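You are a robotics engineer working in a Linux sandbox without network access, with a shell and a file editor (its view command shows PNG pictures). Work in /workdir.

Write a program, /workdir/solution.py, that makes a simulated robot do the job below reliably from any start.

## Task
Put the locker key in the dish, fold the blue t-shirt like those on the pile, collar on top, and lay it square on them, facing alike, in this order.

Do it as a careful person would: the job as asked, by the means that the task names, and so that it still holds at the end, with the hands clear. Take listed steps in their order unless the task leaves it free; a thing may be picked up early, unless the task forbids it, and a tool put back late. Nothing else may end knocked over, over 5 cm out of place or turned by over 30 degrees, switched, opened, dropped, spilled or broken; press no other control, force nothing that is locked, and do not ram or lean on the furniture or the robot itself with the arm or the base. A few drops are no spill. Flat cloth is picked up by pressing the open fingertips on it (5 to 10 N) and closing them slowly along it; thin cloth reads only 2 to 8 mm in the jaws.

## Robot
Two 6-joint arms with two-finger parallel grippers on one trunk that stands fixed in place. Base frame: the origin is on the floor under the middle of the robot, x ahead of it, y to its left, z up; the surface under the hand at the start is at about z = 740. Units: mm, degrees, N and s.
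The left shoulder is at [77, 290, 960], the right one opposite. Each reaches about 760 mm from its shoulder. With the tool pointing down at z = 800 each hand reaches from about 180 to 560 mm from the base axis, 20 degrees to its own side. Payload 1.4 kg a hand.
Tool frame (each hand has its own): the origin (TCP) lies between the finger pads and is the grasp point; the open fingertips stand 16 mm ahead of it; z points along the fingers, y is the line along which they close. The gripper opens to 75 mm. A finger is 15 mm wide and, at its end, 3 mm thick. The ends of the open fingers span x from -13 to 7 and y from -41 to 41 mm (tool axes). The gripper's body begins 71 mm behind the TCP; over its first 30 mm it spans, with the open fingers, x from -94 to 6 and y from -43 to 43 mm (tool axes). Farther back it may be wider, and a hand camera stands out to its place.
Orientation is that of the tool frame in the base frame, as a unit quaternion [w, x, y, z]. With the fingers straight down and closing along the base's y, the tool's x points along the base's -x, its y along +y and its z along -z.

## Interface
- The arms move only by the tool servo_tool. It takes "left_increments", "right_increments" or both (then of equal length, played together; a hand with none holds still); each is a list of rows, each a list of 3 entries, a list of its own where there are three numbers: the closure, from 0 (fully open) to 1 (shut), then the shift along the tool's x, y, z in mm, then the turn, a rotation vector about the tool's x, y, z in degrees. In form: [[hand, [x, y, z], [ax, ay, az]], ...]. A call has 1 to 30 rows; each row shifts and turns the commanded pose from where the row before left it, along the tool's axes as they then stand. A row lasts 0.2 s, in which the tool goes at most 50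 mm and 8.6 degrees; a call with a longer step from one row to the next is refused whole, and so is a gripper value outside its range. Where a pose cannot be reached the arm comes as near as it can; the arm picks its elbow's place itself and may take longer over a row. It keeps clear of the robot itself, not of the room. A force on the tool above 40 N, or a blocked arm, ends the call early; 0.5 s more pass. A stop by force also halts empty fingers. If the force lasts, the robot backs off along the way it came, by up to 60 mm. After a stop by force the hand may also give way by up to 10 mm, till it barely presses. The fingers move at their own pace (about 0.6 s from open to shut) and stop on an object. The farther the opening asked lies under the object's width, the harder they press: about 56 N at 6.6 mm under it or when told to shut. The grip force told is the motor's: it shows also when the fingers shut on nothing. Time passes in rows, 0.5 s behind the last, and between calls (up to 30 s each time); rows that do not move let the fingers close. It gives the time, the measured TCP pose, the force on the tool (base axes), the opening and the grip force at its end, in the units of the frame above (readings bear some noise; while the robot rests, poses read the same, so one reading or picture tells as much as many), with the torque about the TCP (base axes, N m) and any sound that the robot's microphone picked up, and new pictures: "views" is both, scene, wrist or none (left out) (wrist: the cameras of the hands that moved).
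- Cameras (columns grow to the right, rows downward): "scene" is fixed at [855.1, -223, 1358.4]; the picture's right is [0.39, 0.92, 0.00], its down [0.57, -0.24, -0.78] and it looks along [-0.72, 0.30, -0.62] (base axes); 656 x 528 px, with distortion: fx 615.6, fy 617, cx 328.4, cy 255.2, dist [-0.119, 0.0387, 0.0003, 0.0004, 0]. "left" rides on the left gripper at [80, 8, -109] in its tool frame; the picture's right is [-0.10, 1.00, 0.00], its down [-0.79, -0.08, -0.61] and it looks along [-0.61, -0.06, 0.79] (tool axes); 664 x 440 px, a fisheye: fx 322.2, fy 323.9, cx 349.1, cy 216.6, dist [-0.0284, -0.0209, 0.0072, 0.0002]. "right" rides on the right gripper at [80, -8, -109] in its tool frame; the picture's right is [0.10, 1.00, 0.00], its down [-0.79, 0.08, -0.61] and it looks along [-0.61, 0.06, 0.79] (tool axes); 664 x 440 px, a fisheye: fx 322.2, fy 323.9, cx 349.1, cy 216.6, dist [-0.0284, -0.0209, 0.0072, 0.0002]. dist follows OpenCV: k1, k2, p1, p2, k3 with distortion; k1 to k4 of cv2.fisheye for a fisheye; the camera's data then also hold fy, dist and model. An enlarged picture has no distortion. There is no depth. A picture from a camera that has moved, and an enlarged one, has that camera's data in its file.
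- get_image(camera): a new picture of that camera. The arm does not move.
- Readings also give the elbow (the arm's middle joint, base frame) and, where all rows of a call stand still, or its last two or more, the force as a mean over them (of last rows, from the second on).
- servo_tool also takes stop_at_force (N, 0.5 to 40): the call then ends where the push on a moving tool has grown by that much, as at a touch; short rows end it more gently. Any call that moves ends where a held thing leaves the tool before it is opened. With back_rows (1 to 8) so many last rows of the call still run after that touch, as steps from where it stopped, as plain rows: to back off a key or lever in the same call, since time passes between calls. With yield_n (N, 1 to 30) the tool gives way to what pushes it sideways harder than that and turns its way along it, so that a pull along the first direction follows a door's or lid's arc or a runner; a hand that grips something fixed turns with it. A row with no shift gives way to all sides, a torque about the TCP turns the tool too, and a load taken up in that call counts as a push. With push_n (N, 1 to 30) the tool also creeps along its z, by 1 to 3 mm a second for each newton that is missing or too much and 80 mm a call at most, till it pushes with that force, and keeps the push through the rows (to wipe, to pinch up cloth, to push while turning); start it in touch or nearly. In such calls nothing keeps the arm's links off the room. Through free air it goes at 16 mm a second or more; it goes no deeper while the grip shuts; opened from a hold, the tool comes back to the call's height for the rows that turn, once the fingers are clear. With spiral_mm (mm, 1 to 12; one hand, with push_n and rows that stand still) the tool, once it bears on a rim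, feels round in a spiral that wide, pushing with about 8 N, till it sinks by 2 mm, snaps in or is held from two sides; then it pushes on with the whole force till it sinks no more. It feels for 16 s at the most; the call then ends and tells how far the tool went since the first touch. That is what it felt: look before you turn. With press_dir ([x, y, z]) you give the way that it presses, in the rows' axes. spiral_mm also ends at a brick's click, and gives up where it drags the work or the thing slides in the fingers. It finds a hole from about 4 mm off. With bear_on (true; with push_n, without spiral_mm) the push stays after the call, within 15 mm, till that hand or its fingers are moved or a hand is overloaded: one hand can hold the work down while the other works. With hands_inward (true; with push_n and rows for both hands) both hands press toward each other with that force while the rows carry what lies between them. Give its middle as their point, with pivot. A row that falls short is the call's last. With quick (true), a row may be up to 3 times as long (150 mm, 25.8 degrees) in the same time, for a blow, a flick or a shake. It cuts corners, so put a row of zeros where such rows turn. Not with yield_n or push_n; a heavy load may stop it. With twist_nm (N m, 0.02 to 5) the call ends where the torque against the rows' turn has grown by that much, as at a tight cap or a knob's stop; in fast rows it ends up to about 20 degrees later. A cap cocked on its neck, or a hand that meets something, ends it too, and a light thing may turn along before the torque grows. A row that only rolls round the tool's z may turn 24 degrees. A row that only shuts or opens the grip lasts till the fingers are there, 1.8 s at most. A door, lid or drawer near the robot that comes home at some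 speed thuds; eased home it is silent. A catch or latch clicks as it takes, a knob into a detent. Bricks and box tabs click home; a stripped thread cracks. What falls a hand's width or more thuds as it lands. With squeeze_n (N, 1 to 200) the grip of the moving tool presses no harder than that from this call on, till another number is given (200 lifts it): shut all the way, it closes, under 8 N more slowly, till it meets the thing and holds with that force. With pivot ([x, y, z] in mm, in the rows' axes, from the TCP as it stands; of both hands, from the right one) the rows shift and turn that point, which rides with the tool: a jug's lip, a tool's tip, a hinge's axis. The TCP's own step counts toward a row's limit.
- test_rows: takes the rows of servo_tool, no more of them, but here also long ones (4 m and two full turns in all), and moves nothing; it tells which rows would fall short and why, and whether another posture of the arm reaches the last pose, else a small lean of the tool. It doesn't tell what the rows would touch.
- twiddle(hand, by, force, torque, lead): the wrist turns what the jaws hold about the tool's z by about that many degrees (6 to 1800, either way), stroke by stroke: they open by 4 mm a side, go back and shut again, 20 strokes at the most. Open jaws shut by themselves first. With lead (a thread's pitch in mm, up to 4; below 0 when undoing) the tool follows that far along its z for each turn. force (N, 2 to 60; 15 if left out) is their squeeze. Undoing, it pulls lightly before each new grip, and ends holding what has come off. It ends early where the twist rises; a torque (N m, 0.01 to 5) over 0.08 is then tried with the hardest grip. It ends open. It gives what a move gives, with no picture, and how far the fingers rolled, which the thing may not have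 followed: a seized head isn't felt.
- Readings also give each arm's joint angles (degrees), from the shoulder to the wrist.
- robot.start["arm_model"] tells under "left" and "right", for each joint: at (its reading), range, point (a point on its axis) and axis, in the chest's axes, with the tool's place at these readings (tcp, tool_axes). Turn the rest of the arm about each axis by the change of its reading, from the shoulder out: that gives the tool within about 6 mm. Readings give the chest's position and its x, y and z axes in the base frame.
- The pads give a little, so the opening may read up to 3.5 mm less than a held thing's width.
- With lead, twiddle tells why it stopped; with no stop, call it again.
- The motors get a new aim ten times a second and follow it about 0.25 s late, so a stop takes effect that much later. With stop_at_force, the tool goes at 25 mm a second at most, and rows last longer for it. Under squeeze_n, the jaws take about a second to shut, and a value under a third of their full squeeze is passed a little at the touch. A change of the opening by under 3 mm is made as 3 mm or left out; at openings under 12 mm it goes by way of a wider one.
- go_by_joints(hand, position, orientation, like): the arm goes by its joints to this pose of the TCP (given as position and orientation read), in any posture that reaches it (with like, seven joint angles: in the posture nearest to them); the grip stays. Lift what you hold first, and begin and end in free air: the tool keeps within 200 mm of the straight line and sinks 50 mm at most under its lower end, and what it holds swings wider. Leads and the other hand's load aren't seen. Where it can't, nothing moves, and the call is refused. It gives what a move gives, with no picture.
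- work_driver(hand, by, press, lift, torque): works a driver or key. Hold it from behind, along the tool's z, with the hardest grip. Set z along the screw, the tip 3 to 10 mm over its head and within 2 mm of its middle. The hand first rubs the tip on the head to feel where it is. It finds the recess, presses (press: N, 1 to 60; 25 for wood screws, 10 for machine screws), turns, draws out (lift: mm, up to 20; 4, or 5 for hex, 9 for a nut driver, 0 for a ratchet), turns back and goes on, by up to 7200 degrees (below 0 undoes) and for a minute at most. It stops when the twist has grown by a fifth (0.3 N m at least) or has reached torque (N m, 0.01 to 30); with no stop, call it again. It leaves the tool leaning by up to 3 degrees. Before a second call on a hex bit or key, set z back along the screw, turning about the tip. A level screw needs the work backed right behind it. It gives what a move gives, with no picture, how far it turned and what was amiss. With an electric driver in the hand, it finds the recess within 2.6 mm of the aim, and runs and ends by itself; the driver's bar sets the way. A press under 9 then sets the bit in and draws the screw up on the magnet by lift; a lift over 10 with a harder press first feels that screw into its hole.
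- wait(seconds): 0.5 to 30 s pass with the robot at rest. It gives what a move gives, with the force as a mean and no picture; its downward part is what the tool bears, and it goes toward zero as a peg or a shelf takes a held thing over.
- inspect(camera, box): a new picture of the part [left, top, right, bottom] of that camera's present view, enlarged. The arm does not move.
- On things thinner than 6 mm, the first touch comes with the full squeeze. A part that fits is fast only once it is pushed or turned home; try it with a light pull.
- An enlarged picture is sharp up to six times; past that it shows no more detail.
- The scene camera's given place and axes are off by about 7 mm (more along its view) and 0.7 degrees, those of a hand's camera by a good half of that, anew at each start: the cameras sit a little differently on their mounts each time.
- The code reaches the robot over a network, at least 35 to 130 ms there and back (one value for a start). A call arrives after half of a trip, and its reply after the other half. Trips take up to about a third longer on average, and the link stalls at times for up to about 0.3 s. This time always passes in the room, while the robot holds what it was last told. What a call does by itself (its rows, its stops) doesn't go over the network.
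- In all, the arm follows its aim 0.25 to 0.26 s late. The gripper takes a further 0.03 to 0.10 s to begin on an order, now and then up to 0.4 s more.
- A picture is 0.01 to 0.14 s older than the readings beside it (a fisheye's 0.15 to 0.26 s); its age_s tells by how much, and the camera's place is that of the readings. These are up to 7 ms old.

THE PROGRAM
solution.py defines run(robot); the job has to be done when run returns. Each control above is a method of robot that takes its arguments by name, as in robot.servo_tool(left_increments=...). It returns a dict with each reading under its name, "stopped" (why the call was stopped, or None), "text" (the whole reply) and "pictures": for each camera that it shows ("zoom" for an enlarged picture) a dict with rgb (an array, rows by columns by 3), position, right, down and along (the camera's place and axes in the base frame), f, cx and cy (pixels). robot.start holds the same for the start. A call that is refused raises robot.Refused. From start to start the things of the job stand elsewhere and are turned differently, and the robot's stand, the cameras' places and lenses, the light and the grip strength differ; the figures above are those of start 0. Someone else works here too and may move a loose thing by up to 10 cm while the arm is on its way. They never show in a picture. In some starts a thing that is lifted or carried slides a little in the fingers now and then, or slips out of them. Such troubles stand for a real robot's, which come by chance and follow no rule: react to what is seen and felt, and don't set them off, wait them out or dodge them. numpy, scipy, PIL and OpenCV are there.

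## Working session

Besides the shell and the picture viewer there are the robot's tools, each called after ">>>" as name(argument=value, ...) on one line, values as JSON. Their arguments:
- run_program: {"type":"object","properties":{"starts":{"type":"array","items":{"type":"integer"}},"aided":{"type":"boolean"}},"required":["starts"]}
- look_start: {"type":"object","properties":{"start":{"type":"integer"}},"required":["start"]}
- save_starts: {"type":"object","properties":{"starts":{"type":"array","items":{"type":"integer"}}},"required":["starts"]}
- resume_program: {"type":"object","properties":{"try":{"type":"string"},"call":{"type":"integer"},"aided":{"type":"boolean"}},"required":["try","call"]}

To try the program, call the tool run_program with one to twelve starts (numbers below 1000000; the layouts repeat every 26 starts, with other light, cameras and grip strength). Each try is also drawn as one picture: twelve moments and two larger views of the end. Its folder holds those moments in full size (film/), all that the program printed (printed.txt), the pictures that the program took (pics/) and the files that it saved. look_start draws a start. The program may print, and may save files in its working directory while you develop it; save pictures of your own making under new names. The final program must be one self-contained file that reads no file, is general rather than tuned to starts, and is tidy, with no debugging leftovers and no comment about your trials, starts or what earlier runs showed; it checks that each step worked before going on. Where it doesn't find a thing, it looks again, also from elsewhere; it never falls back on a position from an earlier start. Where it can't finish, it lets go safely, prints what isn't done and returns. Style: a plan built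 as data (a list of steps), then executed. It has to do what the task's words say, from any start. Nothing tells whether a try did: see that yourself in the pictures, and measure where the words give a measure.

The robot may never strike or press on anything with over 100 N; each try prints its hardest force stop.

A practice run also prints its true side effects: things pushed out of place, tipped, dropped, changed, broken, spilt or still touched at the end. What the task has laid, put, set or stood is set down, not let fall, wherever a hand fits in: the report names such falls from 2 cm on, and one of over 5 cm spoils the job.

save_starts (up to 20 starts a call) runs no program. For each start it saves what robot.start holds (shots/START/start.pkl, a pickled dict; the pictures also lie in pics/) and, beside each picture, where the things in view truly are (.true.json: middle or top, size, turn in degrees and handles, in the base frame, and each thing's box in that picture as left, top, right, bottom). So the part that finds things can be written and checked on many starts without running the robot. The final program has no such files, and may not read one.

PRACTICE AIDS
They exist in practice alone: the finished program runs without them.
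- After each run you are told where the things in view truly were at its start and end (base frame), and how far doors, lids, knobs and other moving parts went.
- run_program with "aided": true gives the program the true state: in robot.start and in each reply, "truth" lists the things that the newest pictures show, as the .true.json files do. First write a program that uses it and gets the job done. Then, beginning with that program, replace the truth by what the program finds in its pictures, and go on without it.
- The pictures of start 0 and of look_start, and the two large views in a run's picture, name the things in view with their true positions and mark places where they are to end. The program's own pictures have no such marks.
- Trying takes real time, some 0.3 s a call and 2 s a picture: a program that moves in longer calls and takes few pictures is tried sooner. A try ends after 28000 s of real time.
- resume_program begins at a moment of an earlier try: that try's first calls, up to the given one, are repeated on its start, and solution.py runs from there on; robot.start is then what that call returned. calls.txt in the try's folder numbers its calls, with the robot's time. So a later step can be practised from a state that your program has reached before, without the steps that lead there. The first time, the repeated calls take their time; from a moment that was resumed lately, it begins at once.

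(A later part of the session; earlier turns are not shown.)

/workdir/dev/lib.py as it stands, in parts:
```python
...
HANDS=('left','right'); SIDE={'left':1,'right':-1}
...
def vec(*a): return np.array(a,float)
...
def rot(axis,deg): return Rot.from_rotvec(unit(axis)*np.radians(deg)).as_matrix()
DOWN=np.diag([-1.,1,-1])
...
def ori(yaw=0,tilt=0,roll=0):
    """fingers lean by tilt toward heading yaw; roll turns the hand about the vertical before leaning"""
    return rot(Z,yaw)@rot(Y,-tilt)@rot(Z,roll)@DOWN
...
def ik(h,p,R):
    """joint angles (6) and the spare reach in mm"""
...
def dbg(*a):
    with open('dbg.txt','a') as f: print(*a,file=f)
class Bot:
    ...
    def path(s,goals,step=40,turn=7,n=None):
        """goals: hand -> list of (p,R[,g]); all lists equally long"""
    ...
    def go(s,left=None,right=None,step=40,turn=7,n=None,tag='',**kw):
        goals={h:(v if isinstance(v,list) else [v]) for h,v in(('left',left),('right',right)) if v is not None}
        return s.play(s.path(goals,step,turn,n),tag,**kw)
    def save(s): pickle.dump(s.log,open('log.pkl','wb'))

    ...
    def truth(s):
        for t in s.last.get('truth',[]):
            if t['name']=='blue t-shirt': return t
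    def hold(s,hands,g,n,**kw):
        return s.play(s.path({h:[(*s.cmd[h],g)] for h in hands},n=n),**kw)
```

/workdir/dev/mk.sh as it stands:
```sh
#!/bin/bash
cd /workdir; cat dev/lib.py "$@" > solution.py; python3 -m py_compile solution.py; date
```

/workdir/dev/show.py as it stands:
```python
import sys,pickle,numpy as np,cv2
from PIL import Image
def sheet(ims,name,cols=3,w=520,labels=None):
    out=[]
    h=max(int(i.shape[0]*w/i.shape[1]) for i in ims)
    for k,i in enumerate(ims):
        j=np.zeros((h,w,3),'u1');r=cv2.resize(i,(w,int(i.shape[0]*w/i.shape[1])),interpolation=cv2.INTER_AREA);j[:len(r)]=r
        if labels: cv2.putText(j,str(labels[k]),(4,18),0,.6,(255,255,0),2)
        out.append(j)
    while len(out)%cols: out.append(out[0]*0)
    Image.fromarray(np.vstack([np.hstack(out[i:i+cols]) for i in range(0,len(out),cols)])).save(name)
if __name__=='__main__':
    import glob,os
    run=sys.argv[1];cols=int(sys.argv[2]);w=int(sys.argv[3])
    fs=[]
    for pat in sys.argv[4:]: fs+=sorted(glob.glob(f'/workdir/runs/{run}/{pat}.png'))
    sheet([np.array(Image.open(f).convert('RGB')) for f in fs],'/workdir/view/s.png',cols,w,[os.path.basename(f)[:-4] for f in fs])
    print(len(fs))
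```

View /workdir/view/s.png

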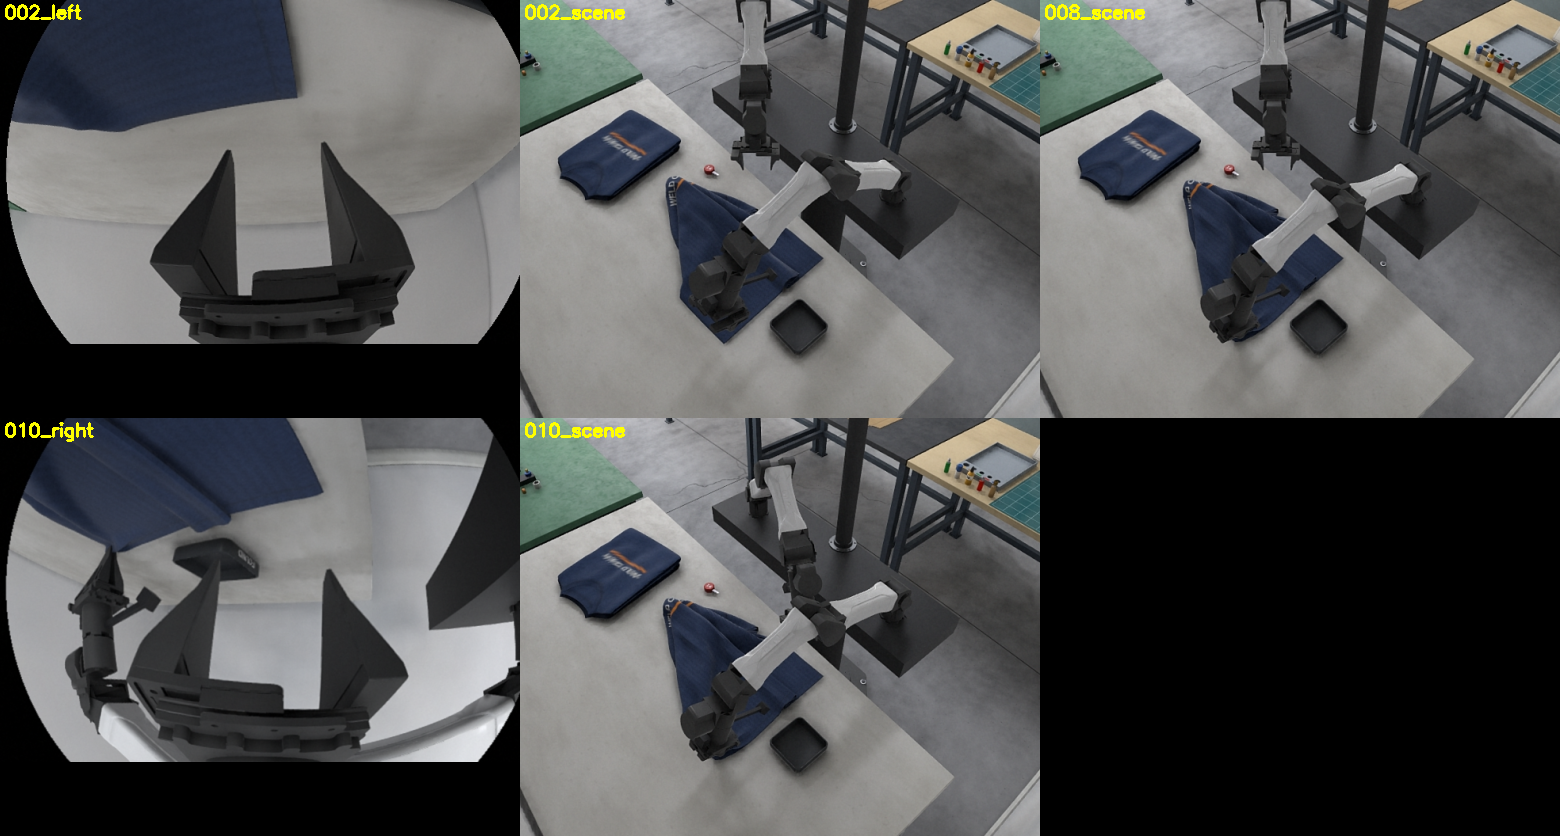

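```bash
cd /workdir; python3 dev/show.py 007_start3 3 520 'pics/00[68]_left' 'pics/017_*'  'pics/018_scene' 'pics/020_*'
```

```text
9
```

View /workdir/view/s.png

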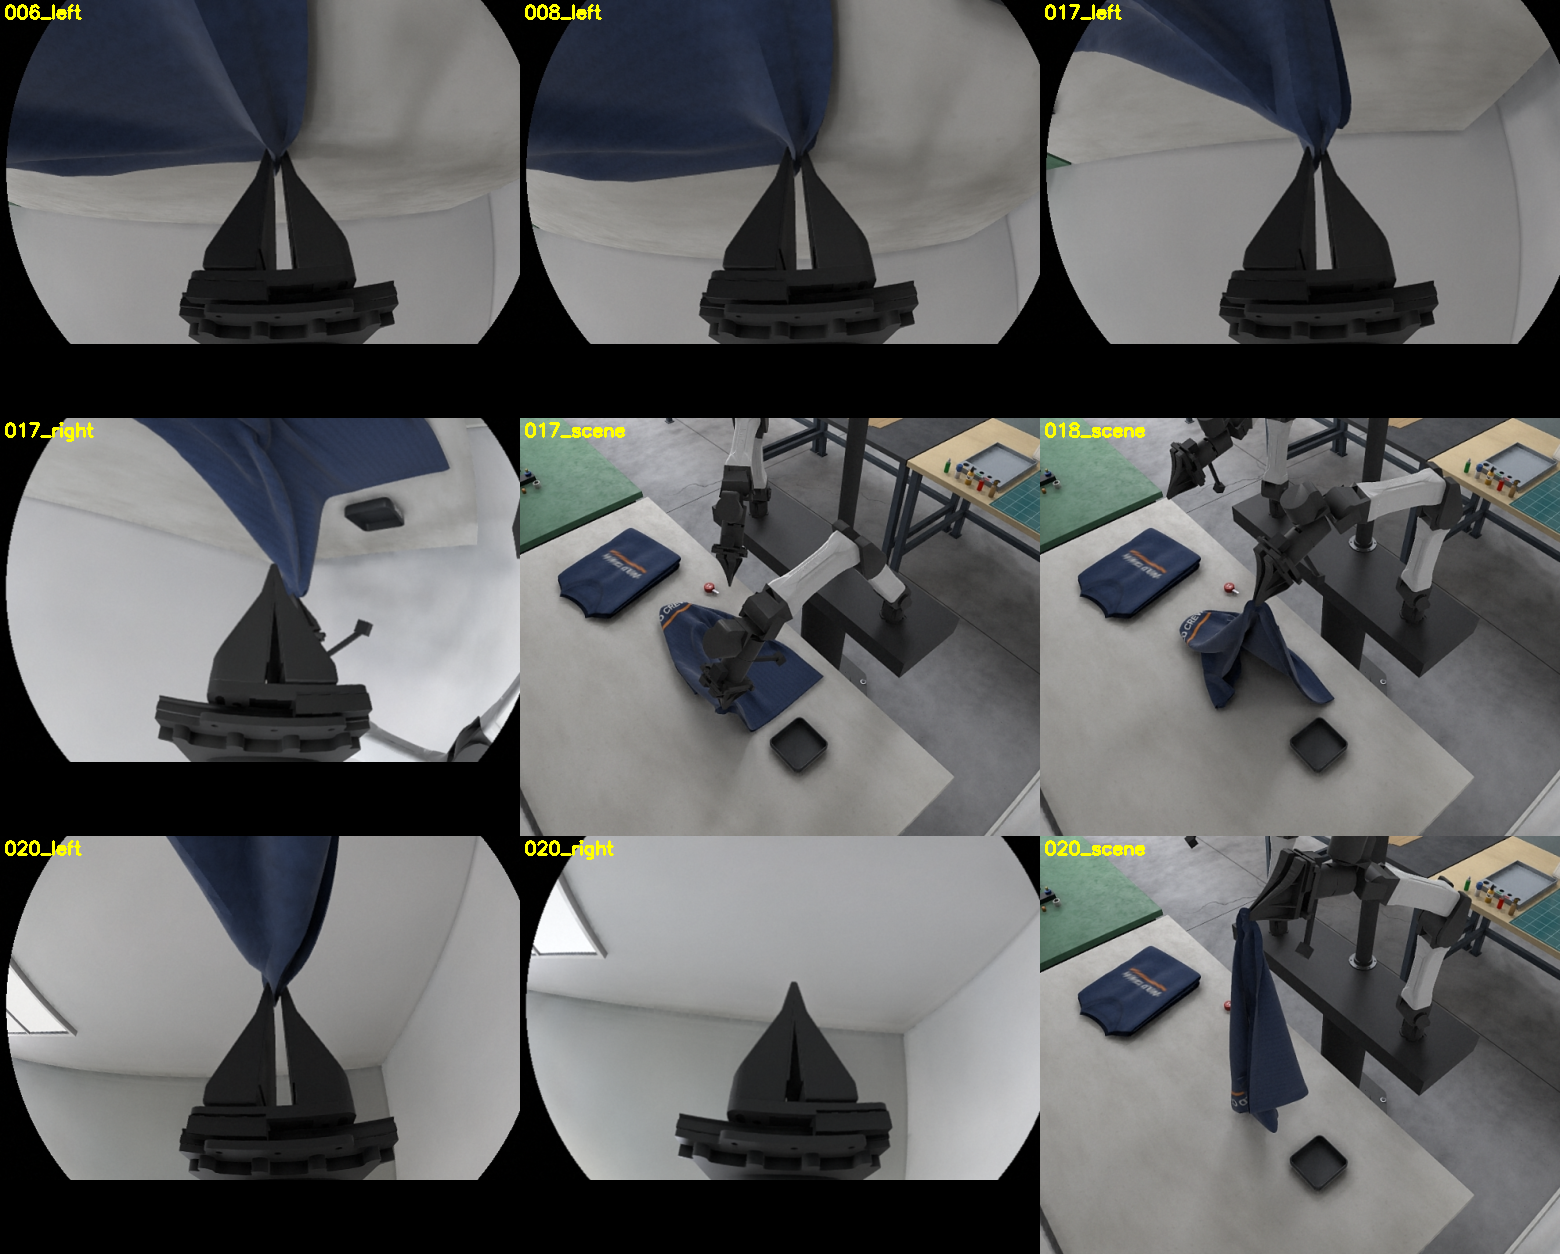

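```bash
cd /workdir; cat >> dev/lib.py <<'E'
def fk(h,q):
    """tool pose, and each joint's point and axis"""
    s=SIDE[h]
    pts=[vec(60,300*s,920),vec(80,300*s,960),vec(80,300*s,1224),vec(325,300*s,1284),vec(325,300*s,1210),vec(325,300*s,1174)]
    axs=[-s*Z,Y,Y,Y,s*X,s*Z]; R=np.eye(3); t=np.zeros(3); out=[]
    for p,a,d in zip(pts,axs,np.asarray(q)-vec(0,0,90,90,90,0)):
        out.append((R@p+t,R@a)); Ri=rot(a,d); t=t+R@(p-Ri@p); R=R@Ri
    return R@vec(281,300*s,1043.7)+t,R@DOWN,out
def jac(h,q,at=None):
    p,R,js=fk(h,q); p=p if at is None else at
    return np.array([np.r_[np.cross(a,p-o)/1000,a] for o,a in js]).T
def joints(r,h): return np.delete(np.array(r[h+'_joint angles']),2)
E
cat > dev/t.py <<'E'
exec(open('dev/lib.py').read())
np.set_printoptions(precision=2)
D=[];T=[]
for run in('006_start3','006_start22'):
    log=pickle.load(open(f'runs/{run}/log.pkl','rb'))
    for r in log[1:]:
        for h in HANDS:
            q=joints(r,h); qc,_=ik(h,*r['cmd'][h])
            p,R,_=fk(h,q); assert np.linalg.norm(p-r[h+'_position'])<1.5,(p,r[h+'_position'])
            tau=jac(h,q).T@np.r_[r[h+'_contact_force'],r[h+'_torque']]
            D.append(np.radians(q-qc));T.append(tau)
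D=np.array(D);T=np.array(T)
for j in range(6):
    k=np.polyfit(D[:,j],T[:,j],1); print(j,k,np.corrcoef(D[:,j],T[:,j])[0,1],np.degrees(D[:,j]).mean(),np.degrees(D[:,j]).std(),T[:,j].std())
log=pickle.load(open(f'runs/007_start3/log.pkl','rb'))
for r in log[1:9]:
    h='left';q=joints(r,h); qc,_=ik(h,*r['cmd'][h]);print(q,q-qc,jac(h,q).T@np.r_[r[h+'_contact_force'],r[h+'_torque']])
E
python3 dev/t.py
python3 - <<'E'
import numpy as np,pickle,cv2
from PIL import Image
ims=[]
for s,c,box in((2,'right',(220,100,620,330)),(7,'left',(60,20,460,300)),(18,'right',(230,100,630,330)),(4,'scene',(120,280,520,510))):
    d=pickle.load(open(f'/workdir/shots/{s}/start.pkl','rb'));im=d['pictures'][c]['rgb'][box[1]:box[3],box[0]:box[2]]
    im=(255*(im/255.)**0.6).astype('u1'); ims.append(cv2.resize(im,(800,500),interpolation=cv2.INTER_CUBIC))
Image.fromarray(np.vstack([np.hstack(ims[:2]),np.hstack(ims[2:])])).save('/workdir/view/s.png')
E
```

```text
0 [11.36  0.03] 0.22081313346996534 0.04318181818174416 0.25667968807054037 0.23037796238717295
1 [-9.49  0.19] -0.1502543593515338 -0.15006073169876652 0.5696296040289958 0.6279719340663505
2 [69.66  0.22] 0.5807624871760138 0.19681121731389106 0.5902283815740943 1.2355427813074582
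3 [-29.3   0.3] -0.2936651455366159 0.03970712009193891 0.49201993993577003 0.8566476757338188
4 [ 1.42 -0.02] 0.04663403146587828 0.06931818181769035 0.2312762794615655 0.12290489846843136
5 [ 6.06 -0.  ] 0.5316325157210551 0.06363636363501256 0.39649870603262083 0.07887946677104037
[ 1.5 38.7 71.  45.8 91.   1.5] [ 0.28 -0.74  0.42  0.82  0.48  0.39] [-0.24  1.41  2.88  2.21  0.11 -0.  ]
[ 1.5 58.  56.3 38.9 90.8  1.3] [-0.13 -0.71  0.1   0.8   0.06 -0.15] [ 0.01 -0.04 -0.13 -0.1   0.07  0.  ]
[ 1.6 61.1 58.9 32.4 90.8  1.4] [-0.03 -0.71 -0.68  0.78  0.06 -0.05] [ 0.   -0.43 -0.18  0.05  0.04 -0.02]
[ 1.5 63.5 60.  27.8 90.8  1.3] [-0.13 -2.48 -0.93  1.69  0.06 -0.15] [ 0.15 -0.99 -1.15 -0.71 -0.04 -0.01]
[ 1.5 63.5 60.  27.8 90.8  1.3] [-0.13 -2.48 -0.93  1.69  0.06 -0.15] [ 0.14 -0.8  -1.18 -0.82 -0.02  0.04]
[ 1.5 65.3 58.9 22.  90.2  1.5] [-0.01  1.91 -1.25 -5.64 -0.53  0.18] [ 0.31 -3.42 -0.5   0.89 -0.11  0.02]
[ 1.6 65.3 58.9 22.  90.2  1.5] [ 0.09  1.91 -1.25 -5.64 -0.53  0.18] [ 0.14 -3.87 -1.06  0.55 -0.11  0.01]
[ 1.8 74.9 35.  46.9 90.9  1.5] [ 0.02  2.36  2.3  -0.87  0.09 -0.08] [-0.24 -0.84 -0.87 -0.64  0.02 -0.03]
```

View /workdir/view/s.png

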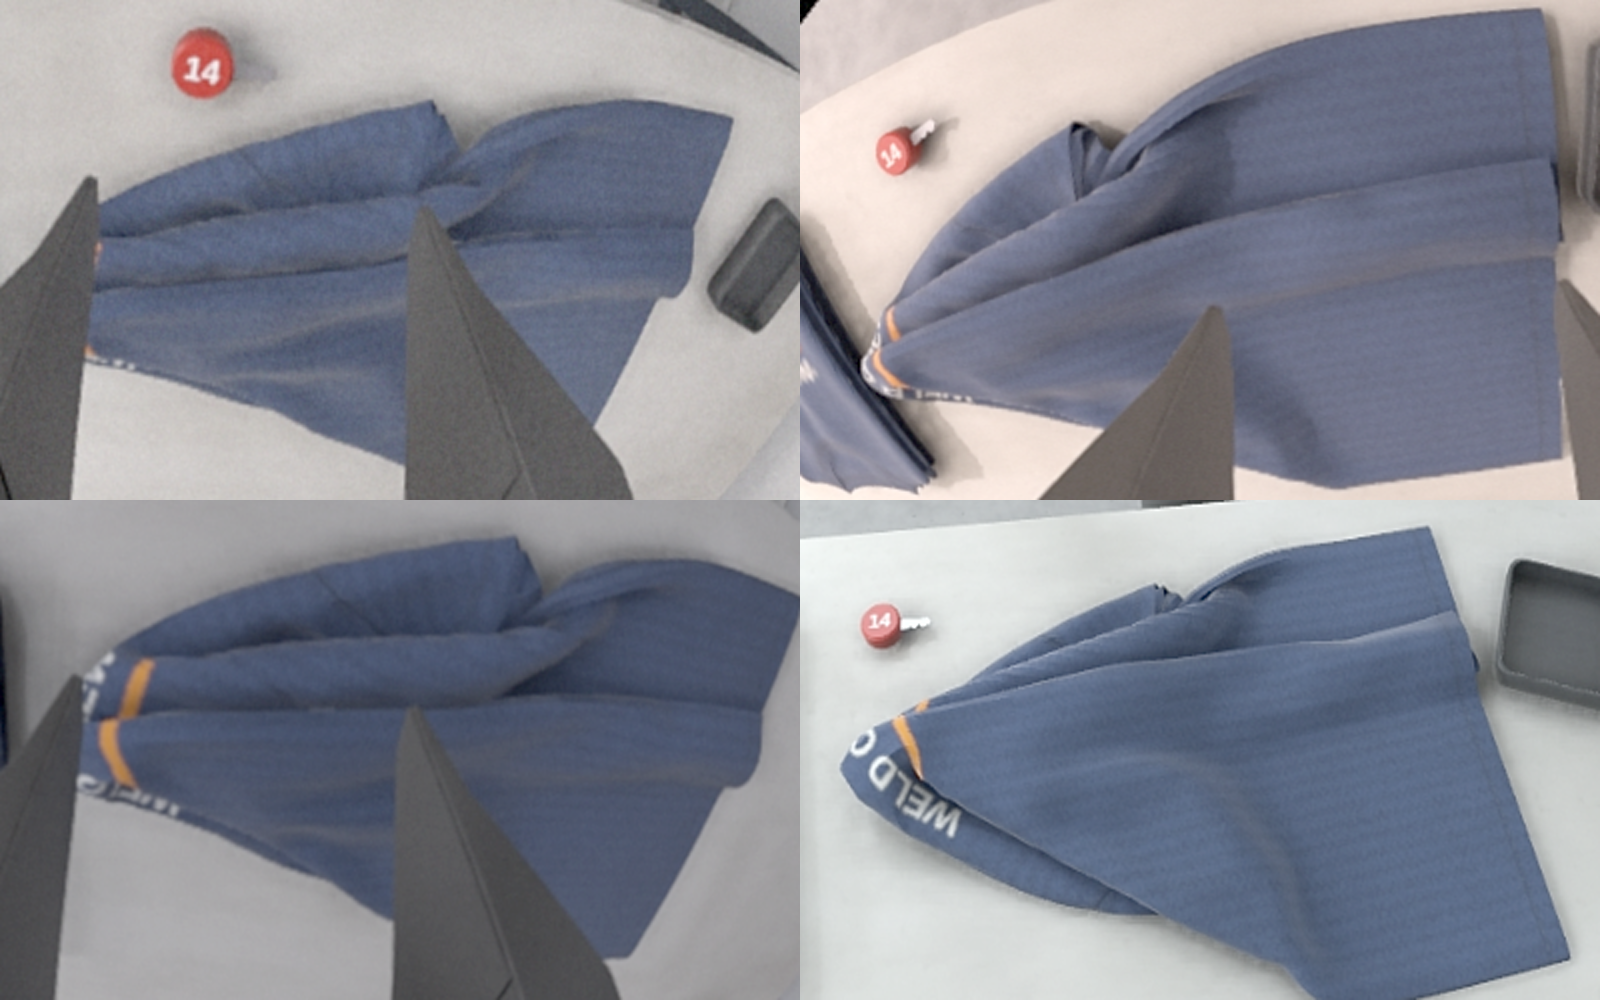

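```bash
cd /workdir; cat > dev/e3.py <<'E'
import os
def run(robot):
    b=Bot(robot); n=int(os.getcwd().split('start')[-1]); v=n//26
    depth=[10,16,22,6][v%4]
    O=lambda h,t=0: ori(0,t,-90*SIDE[h])
    L=vec(300,255,756); Rr=vec(345,5,756)
    b.go(left=(L+80*Z,O('left'),.35),right=(Rr+80*Z,O('right'),.35),turn=8.5,views='both')
    b.go(left=[(L+10*Z,O('left')),(L-depth*Z,O('left'))],right=[(Rr+10*Z,O('right')),(Rr-depth*Z,O('right'))],step=15,tag='press')
    b.hold(HANDS,1,5,tag='close',views='wrist')
    b.go(left=[(L+60*Z,O('left')),(vec(380,260,1000),O('left',30))],right=[(Rr+vec(-20,-40,60),O('right')),(vec(380,-200,1000),O('right',30))],step=30,views='both')
    b.go(left=(vec(520,250,1380),O('left',100)),right=(vec(520,-230,1380),O('right',100)),step=35,views='both')
    dbg(b.truth())
    b.go(left=(vec(520,280,1380),O('left',100)),right=(vec(520,-270,1380),O('right',100)),step=20,views='both')
    dbg(b.truth())
    b.save()
E
dev/mk.sh dev/e3.py
```

```text
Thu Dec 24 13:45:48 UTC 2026
```

>>> run_program(starts=[3,29,55,81], aided=true)

```text
start 3: the program ran to its end; ended at 21 s after 6 calls; force stops 0; side effects: crew tee is still touched; picture: runs/008_start3/film.png
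truly, at the start (base frame, mm): locker key middle [339.0, -194.0, 748.0], turned 101.0 degrees; dish top [479.0, 390.0, 744.0], turned -88.0 degrees; blue t-shirt middle [467.0, 16.0, 755.0], its own corners (two of the hem, then the upper outer ends) [[648.0, 304.0, 742.0], [287.0, 276.0, 742.0], [372.0, 12.0, 741.0], [561.0, 31.0, 741.0]], the middle of its top edge [453.0, -71.0, 772.0], 39% lying open; dish middle [479.0, 390.0, 752.0], turned -88.0 degrees
truly, at the end (base frame, mm): locker key middle [339.0, -194.0, 748.0], turned 101.0 degrees; dish top [479.0, 390.0, 744.0], turned -88.0 degrees; blue t-shirt middle [551.0, -64.0, 1121.0], its own corners (two of the hem, then the upper outer ends) [[542.0, 270.0, 916.0], [548.0, 263.0, 1364.0], [532.0, -176.0, 1341.0], [545.0, -104.0, 761.0]], the middle of its top edge [575.0, -298.0, 1041.0], 11% lying open

start 29: the program ran to its end; ended at 16 s after 6 calls; force stops 0; side effects: crew tee is still touched; picture: runs/008_start29/film.png
truly, at the start (base frame, mm): locker key middle [339.0, -194.0, 748.0], turned 101.0 degrees; dish top [479.0, 390.0, 744.0], turned -88.0 degrees; blue t-shirt middle [467.0, 16.0, 755.0], its own corners (two of the hem, then the upper outer ends) [[648.0, 304.0, 742.0], [287.0, 276.0, 742.0], [372.0, 12.0, 741.0], [561.0, 31.0, 741.0]], the middle of its top edge [453.0, -71.0, 772.0], 39% lying open; dish middle [479.0, 390.0, 752.0], turned -88.0 degrees; folded blue t-shirt middle [542.0, -453.0, 769.0], turned -78.0 degrees; folded blue t-shirt middle [558.0, -452.0, 749.0], turned -80.0 degrees
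truly, at the end (base frame, mm): locker key middle [339.0, -194.0, 748.0], turned 101.0 degrees; dish top [479.0, 390.0, 744.0], turned -88.0 degrees; blue t-shirt middle [546.0, -61.0, 1122.0], its own corners (two of the hem, then the upper outer ends) [[506.0, 270.0, 928.0], [551.0, 261.0, 1360.0], [529.0, -172.0, 1348.0], [526.0, -92.0, 766.0]], the middle of its top edge [556.0, -281.0, 1035.0], 12% lying open

start 55: the program ran to its end; ended at 21 s after 6 calls; force stops 0; side effects: crew tee is still touched; picture: runs/008_start55/film.png
truly, at the start (base frame, mm): locker key middle [339.0, -194.0, 748.0], turned 101.0 degrees; dish top [479.0, 390.0, 744.0], turned -88.0 degrees; blue t-shirt middle [467.0, 16.0, 755.0], its own corners (two of the hem, then the upper outer ends) [[648.0, 304.0, 742.0], [287.0, 276.0, 742.0], [372.0, 12.0, 741.0], [561.0, 31.0, 741.0]], the middle of its top edge [453.0, -71.0, 772.0], 39% lying open; dish middle [479.0, 390.0, 752.0], turned -88.0 degrees
truly, at the end (base frame, mm): locker key middle [339.0, -194.0, 748.0], turned 101.0 degrees; dish top [479.0, 390.0, 744.0], turned -88.0 degrees; blue t-shirt middle [548.0, -62.0, 1121.0], its own corners (two of the hem, then the upper outer ends) [[512.0, 271.0, 927.0], [550.0, 262.0, 1362.0], [526.0, -171.0, 1343.0], [533.0, -93.0, 764.0]], the middle of its top edge [565.0, -285.0, 1035.0], 12% lying open

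start 81: the program ran to its end; ended at 20 s after 6 calls; force stops 0; side effects: crew tee is still touched; picture: runs/008_start81/film.png
truly, at the start (base frame, mm): locker key middle [339.0, -194.0, 748.0], turned 101.0 degrees; dish top [479.0, 390.0, 744.0], turned -88.0 degrees; blue t-shirt middle [467.0, 16.0, 755.0], its own corners (two of the hem, then the upper outer ends) [[648.0, 304.0, 742.0], [287.0, 276.0, 742.0], [372.0, 12.0, 741.0], [561.0, 31.0, 741.0]], the middle of its top edge [453.0, -71.0, 772.0], 39% lying open; dish middle [479.0, 390.0, 752.0], turned -88.0 degrees
truly, at the end (base frame, mm): locker key middle [339.0, -194.0, 748.0], turned 101.0 degrees; dish top [479.0, 390.0, 744.0], turned -88.0 degrees; blue t-shirt middle [545.0, -62.0, 1124.0], its own corners (two of the hem, then the upper outer ends) [[528.0, 265.0, 917.0], [541.0, 258.0, 1355.0], [538.0, -179.0, 1339.0], [536.0, -88.0, 768.0]], the middle of its top edge [556.0, -289.0, 1042.0], 11% lying open
```

```bash
cd /workdir; for d in runs/008_*; do echo $d; stat -c '%y' $d/solution.py $d/dbg.txt; cat $d/dbg.txt; done
```

```text
runs/008_start29
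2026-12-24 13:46:50.439701734 +0000
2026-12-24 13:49:13.337793939 +0000
#1 t=3.5  (6.5s) | l [299.4 256.3 835.7] e[-0.6  1.3 -0.3] 0.9 F[ 2.8 -0.4 -1.2] g48.0 | r [346.1   4.5 839.5] e[ 1.1 -0.5  3.5] 1.1 F[-2.3 -4.3 -0.2] g48.0  
#2 t=5.5 press (9.5s) | l [307.  256.6 756.4] e[ 7.   1.6 16.4] 2.0 F[-4.3 -1.4 19.3] g47.6 | r [347.9   8.2 763.5] e[ 2.9  3.2 23.5] 1.2 F[-2.  -1.6  9. ] g47.8  
#3 t=8.8 close (45.5s) | l [323.1 256.7 757. ] e[23.1  1.7 17. ] 5.4 F[-1.6 -0.1 12.9] g3.6 | r [354.6  10.4 761.9] e[ 9.6  5.4 21.9] 2.8 F[-2.4 -2.8  7. ] g4.8  
#4 t=11.8  (39.6s) | l [377.8 254.3 991.2] e[-2.2 -5.7 -8.8] 2.1 F[-1.5 -2.5 -3.6] g3.2 | r [ 380.  -191.5  996.3] e[ 0.   8.5 -3.7] 2.1 F[ 0.6  3.3 -0.1] g4.8  
#5 t=14.8  (30.0s) | l [ 522.3  240.3 1367.7] e[  2.3  -9.7 -12.3] 3.1 F[-2.6 -1.2 -4.4] g3.2 | r [ 523.5 -218.  1363. ] e[  3.5  12.  -17. ] 4.1 F[-4.1  0.4 -4.6] g4.4  
{'name': 'blue t-shirt', 'centre': [553.0, -64.0, 1116.0], 'corners': [[509.0, 275.0, 920.0], [495.0, -266.0, 1095.0], [574.0, -293.0, 985.0], [542.0, 275.0, 1062.0]], 'top_z': 1388.0, 'own_corners': [[521.0, 279.0, 926.0], [542.0, 252.0, 1361.0], [524.0, -153.0, 1351.0], [574.0, -136.0, 753.0]], 'lies_open': 0.13, 'neck': [533.0, -288.0, 1042.0]}
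#6 t=15.8  (10.7s) | l [ 530.1  251.7 1367.8] e[ 10.1 -28.3 -12.2] 6.3 F[ 3.7 -6.2  3.8] g3.2 | r [ 533.9 -238.6 1360.4] e[ 13.9  31.4 -19.6] 7.1 F[ 0.7  5.1 -1.5] g4.4  
{'name': 'blue t-shirt', 'centre': [545.0, -60.0, 1122.0], 'corners': [[554.0, 263.0, 1368.0], [491.0, 265.0, 925.0], [503.0, -298.0, 1088.0], [554.0, -285.0, 1098.0]], 'top_z': 1383.0, 'own_corners': [[504.0, 270.0, 928.0], [551.0, 261.0, 1360.0], [528.0, -172.0, 1348.0], [526.0, -92.0, 766.0]], 'lies_open': 0.12, 'neck': [551.0, -279.0, 1035.0]}
runs/008_start3
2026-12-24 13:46:50.803364466 +0000
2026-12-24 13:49:33.354783586 +0000
#1 t=3.3  (5.0s) | l [300.7 256.6 835.8] e[ 0.7  1.6 -0.2] 0.6 F[ 1.7  0.1 -0.6] g48.0 | r [344.3   1.8 839.6] e[-0.7 -3.2  3.6] 0.7 F[-3.9 -3.9  0.3] g48.0  
#2 t=5.4 press (10.1s) | l [304.5 255.6 757. ] e[ 4.5  0.6 11. ] 1.1 F[-1.5 -0.6 11.2] g47.7 | r [347.4   7.5 764.4] e[ 2.4  2.5 18.4] 1.0 F[-1.4 -0.9  5.3] g48.0  
#3 t=13.2 close (71.3s) | l [316.7 256.  757.5] e[16.7  1.  11.5] 3.9 F[-0.5  0.6 10. ] g3.3 | r [352.2   8.9 762.3] e[ 7.2  3.9 16.3] 2.3 F[-0.9 -1.3  5.6] g4.8  
#4 t=16.3  (37.6s) | l [378.  254.8 991.2] e[-2.  -5.2 -8.8] 1.9 F[-1.1 -0.2 -3. ] g3.3 | r [ 379.6 -191.7  996.6] e[-0.4  8.3 -3.4] 1.9 F[0.4 3.8 0.5] g4.8  
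#5 t=19.4  (27.8s) | l [ 521.6  240.8 1367.1] e[  1.6  -9.2 -12.9] 3.3 F[-4.1 -1.6 -5.3] g3.3 | r [ 524.1 -218.1 1362.2] e[  4.1  11.9 -17.8] 4.2 F[-4.   0.6 -4.6] g4.2  
{'name': 'blue t-shirt', 'centre': [552.0, -67.0, 1113.0], 'corners': [[531.0, 278.0, 916.0], [494.0, -277.0, 1095.0], [570.0, -299.0, 983.0], [551.0, 278.0, 968.0]], 'top_z': 1389.0, 'own_corners': [[544.0, 280.0, 913.0], [538.0, 253.0, 1364.0], [522.0, -159.0, 1342.0], [577.0, -134.0, 752.0]], 'lies_open': 0.12, 'neck': [535.0, -296.0, 1042.0]}
#6 t=20.5  (9.9s) | l [ 529.3  253.4 1368.8] e[  9.3 -26.6 -11.2] 6.1 F[ 4.9 -5.8  4.2] g3.3 | r [ 533.5 -238.2 1361.9] e[ 13.5  31.8 -18.1] 6.9 F[5.1 6.9 4.7] g4.2  
{'name': 'blue t-shirt', 'centre': [549.0, -63.0, 1122.0], 'corners': [[555.0, 268.0, 1013.0], [525.0, 270.0, 923.0], [512.0, -304.0, 1087.0], [580.0, -288.0, 962.0]], 'top_z': 1389.0, 'own_corners': [[538.0, 271.0, 918.0], [548.0, 263.0, 1365.0], [532.0, -176.0, 1341.0], [541.0, -95.0, 764.0]], 'lies_open': 0.11, 'neck': [574.0, -294.0, 1040.0]}
runs/008_start55
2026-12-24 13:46:50.328752359 +0000
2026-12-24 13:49:37.036948285 +0000
#1 t=3.3  (6.8s) | l [299.8 256.5 835.6] e[-0.2  1.5 -0.4] 0.8 F[ 4.7 -1.4  0.7] g47.9 | r [345.    2.1 839.8] e[ 0.  -2.9  3.8] 0.9 F[-2.3 -3.6  0.2] g47.9  
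#2 t=5.5 press (11.1s) | l [310.  257.9 755.7] e[10.   2.9 21.7] 2.5 F[-6.7 -0.6 24.5] g47.6 | r [348.1   7.1 762.3] e[ 3.1  2.1 28.3] 1.4 F[-3.7 -3.7 10. ] g47.9  
#3 t=13.1 close (67.4s) | l [327.2 258.  756.5] e[27.2  3.  22.5] 6.3 F[-1.5 -0.3 20.9] g3.6 | r [356.9   9.8 761.1] e[11.9  4.8 27.1] 3.4 F[-1.9 -2.4  9.9] g4.5  
#4 t=16.4  (38.7s) | l [377.9 253.4 991.7] e[-2.1 -6.6 -8.3] 1.9 F[ 2.7 -1.8  1. ] g3.4 | r [ 378.2 -191.6  995.9] e[-1.8  8.4 -4.1] 1.8 F[2.6 3.2 1.3] g4.5  
#5 t=19.5  (30.3s) | l [ 521.1  239.1 1368.7] e[  1.1 -10.9 -11.3] 3.2 F[-1.3 -3.5 -0.1] g3.4 | r [ 522.1 -218.9 1364.4] e[  2.1  11.1 -15.6] 4.0 F[-3.9  0.7 -5.7] g4.2  
{'name': 'blue t-shirt', 'centre': [553.0, -68.0, 1118.0], 'corners': [[532.0, 274.0, 1022.0], [506.0, 273.0, 920.0], [497.0, -307.0, 1106.0], [543.0, -300.0, 1047.0]], 'top_z': 1390.0, 'own_corners': [[517.0, 276.0, 927.0], [539.0, 252.0, 1364.0], [520.0, -156.0, 1345.0], [596.0, -149.0, 756.0]], 'lies_open': 0.13, 'neck': [543.0, -300.0, 1047.0]}
#6 t=20.5  (11.4s) | l [ 530.5  251.5 1366.8] e[ 10.5 -28.5 -13.2] 6.4 F[ 4.  -6.5  3.2] g3.4 | r [ 534.2 -237.9 1358.6] e[ 14.2  32.1 -21.4] 7.1 F[2.1 6.  1.3] g4.2  
{'name': 'blue t-shirt', 'centre': [546.0, -62.0, 1121.0], 'corners': [[552.0, 264.0, 1367.0], [496.0, 266.0, 925.0], [530.0, -325.0, 1087.0], [556.0, -320.0, 1098.0]], 'top_z': 1383.0, 'own_corners': [[509.0, 271.0, 928.0], [550.0, 262.0, 1362.0], [526.0, -171.0, 1344.0], [530.0, -95.0, 764.0]], 'lies_open': 0.12, 'neck': [559.0, -283.0, 1034.0]}
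runs/008_start81
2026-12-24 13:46:49.732907541 +0000
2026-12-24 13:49:43.330705012 +0000
#1 t=3.3  (7.1s) | l [300.2 254.  834.1] e[ 0.2 -1.  -1.9] 0.6 F[ 1.5 -1.1  0.3] g48.0 | r [345.7   1.4 839.7] e[ 0.7 -3.6  3.7] 0.6 F[-3.2 -3.9 -0.7] g48.0  
#2 t=5.4 press (10.5s) | l [303.2 253.8 757.7] e[ 3.2 -1.2  7.7] 0.4 F[-0.9 -2.1  7.5] g48.0 | r [349.5   8.9 766.1] e[ 4.5  3.9 16.1] 1.1 F[-0.1  0.   4.2] g47.7  
#3 t=12.9 close (76.2s) | l [311.8 253.4 757.6] e[11.8 -1.6  7.6] 2.4 F[-1.3 -0.1  6.9] g3.4 | r [352.8   9.2 762.5] e[ 7.8  4.2 12.5] 2.0 F[ 0.5 -0.8  4. ] g4.3  
#4 t=16.1  (38.5s) | l [378.3 255.5 992. ] e[-1.7 -4.5 -8. ] 1.9 F[ 0.8 -2.  -1.7] g3.1 | r [ 376.7 -191.5  993.2] e[-3.3  8.5 -6.8] 2.2 F[3.8 3.5 2.7] g4.3  
#5 t=19.1  (31.2s) | l [ 518.9  238.6 1367.2] e[ -1.1 -11.4 -12.8] 3.2 F[-3.7 -1.7 -2.7] g3.1 | r [ 525.1 -218.9 1365. ] e[  5.1  11.1 -15. ] 4.0 F[-3.3 -0.3 -2.7] g4.0  
{'name': 'blue t-shirt', 'centre': [553.0, -69.0, 1115.0], 'corners': [[539.0, 276.0, 915.0], [494.0, -266.0, 1098.0], [574.0, -308.0, 989.0], [560.0, 274.0, 967.0]], 'top_z': 1400.0, 'own_corners': [[552.0, 277.0, 913.0], [531.0, 247.0, 1354.0], [526.0, -164.0, 1340.0], [583.0, -139.0, 753.0]], 'lies_open': 0.12, 'neck': [529.0, -290.0, 1043.0]}
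#6 t=20.1  (9.1s) | l [ 527.2  251.6 1369. ] e[  7.2 -28.4 -11. ] 6.1 F[ 1.3 -5.9  1.8] g3.1 | r [ 534.2 -238.5 1364.9] e[ 14.2  31.5 -15.1] 6.9 F[3.9 7.7 1.1] g4.0  
{'name': 'blue t-shirt', 'centre': [544.0, -62.0, 1124.0], 'corners': [[547.0, 268.0, 1368.0], [513.0, 265.0, 921.0], [498.0, -292.0, 1095.0], [563.0, -277.0, 1103.0]], 'top_z': 1399.0, 'own_corners': [[526.0, 265.0, 917.0], [541.0, 258.0, 1355.0], [538.0, -179.0, 1339.0], [536.0, -89.0, 768.0]], 'lies_open': 0.11, 'neck': [551.0, -286.0, 1042.0]}
```

```bash
cd /workdir; python3 - <<'E'
import sys; sys.path.insert(0,'dev')
from show import *
fs=['008_start3/pics/001_right','008_start3/pics/003_right','008_start3/pics/003_left','008_start3/pics/004_scene','008_start3/pics/006_scene','008_start29/pics/006_scene','008_start55/pics/006_scene','008_start81/pics/006_scene','008_start3/pics/006_left']
sheet([np.array(Image.open(f'runs/{f}.png').convert('RGB')) for f in fs],'view/s.png',3,520,fs)
E
```

```text
Traceback (most recent call last):
  File "<stdin>", line 4, in <module>
FileNotFoundError: [Errno 2] No such file or directory: 'runs/008_start3/pics/004_scene.png'
```

View /workdir/view/s.png

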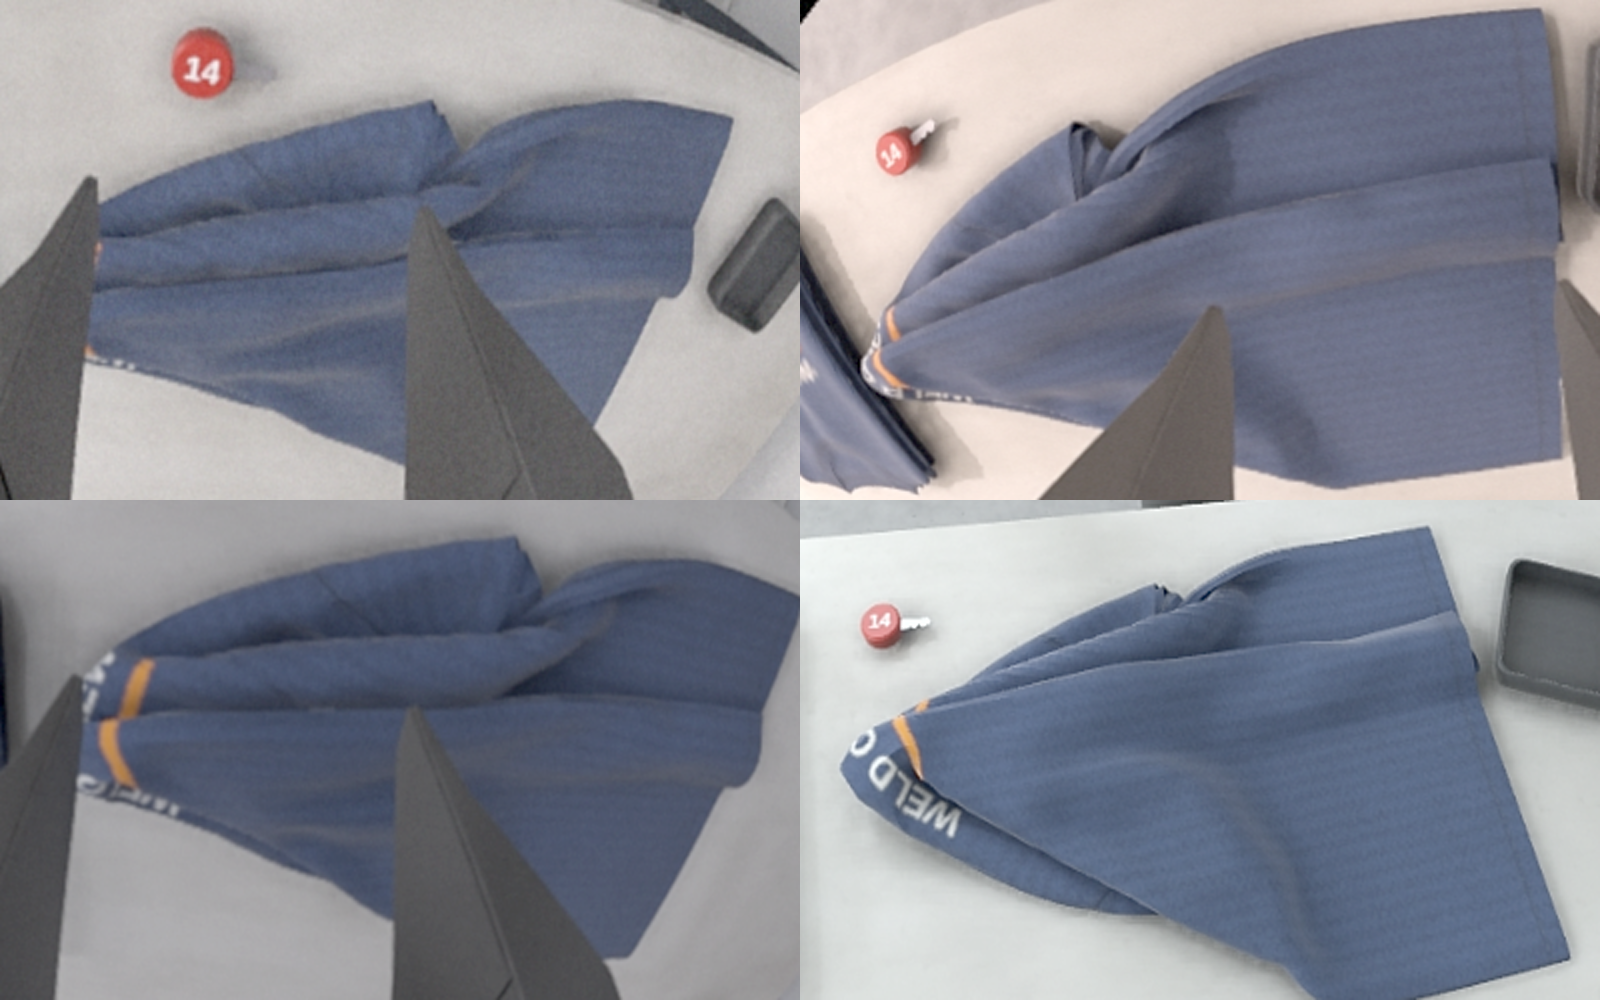

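```bash
cd /workdir; ls runs/008_start3/pics | grep png | tr '\n' ' '; python3 - <<'E'
import sys,pickle; sys.path.insert(0,'dev')
from show import *
L={s:pickle.load(open(f'runs/008_start{s}/log.pkl','rb')) for s in(3,29,55,81)}
fs=[(3,1,'right'),(3,3,'right'),(3,3,'left'),(3,4,'scene'),(3,6,'scene'),(29,6,'scene'),(55,6,'scene'),(81,6,'scene'),(3,6,'left')]
sheet([L[s][i]['pictures'][c]['rgb'] for s,i,c in fs],'view/s.png',3,520,fs)
E
```

```text
000_left.png 000_right.png 000_scene.png 001_left.png 001_right.png 001_scene.png 003_left.png 003_right.png 005_left.png 005_right.png 005_scene.png 006_left.png 006_right.png 006_scene.png 007_left.png 007_right.png 007_scene.png 
```

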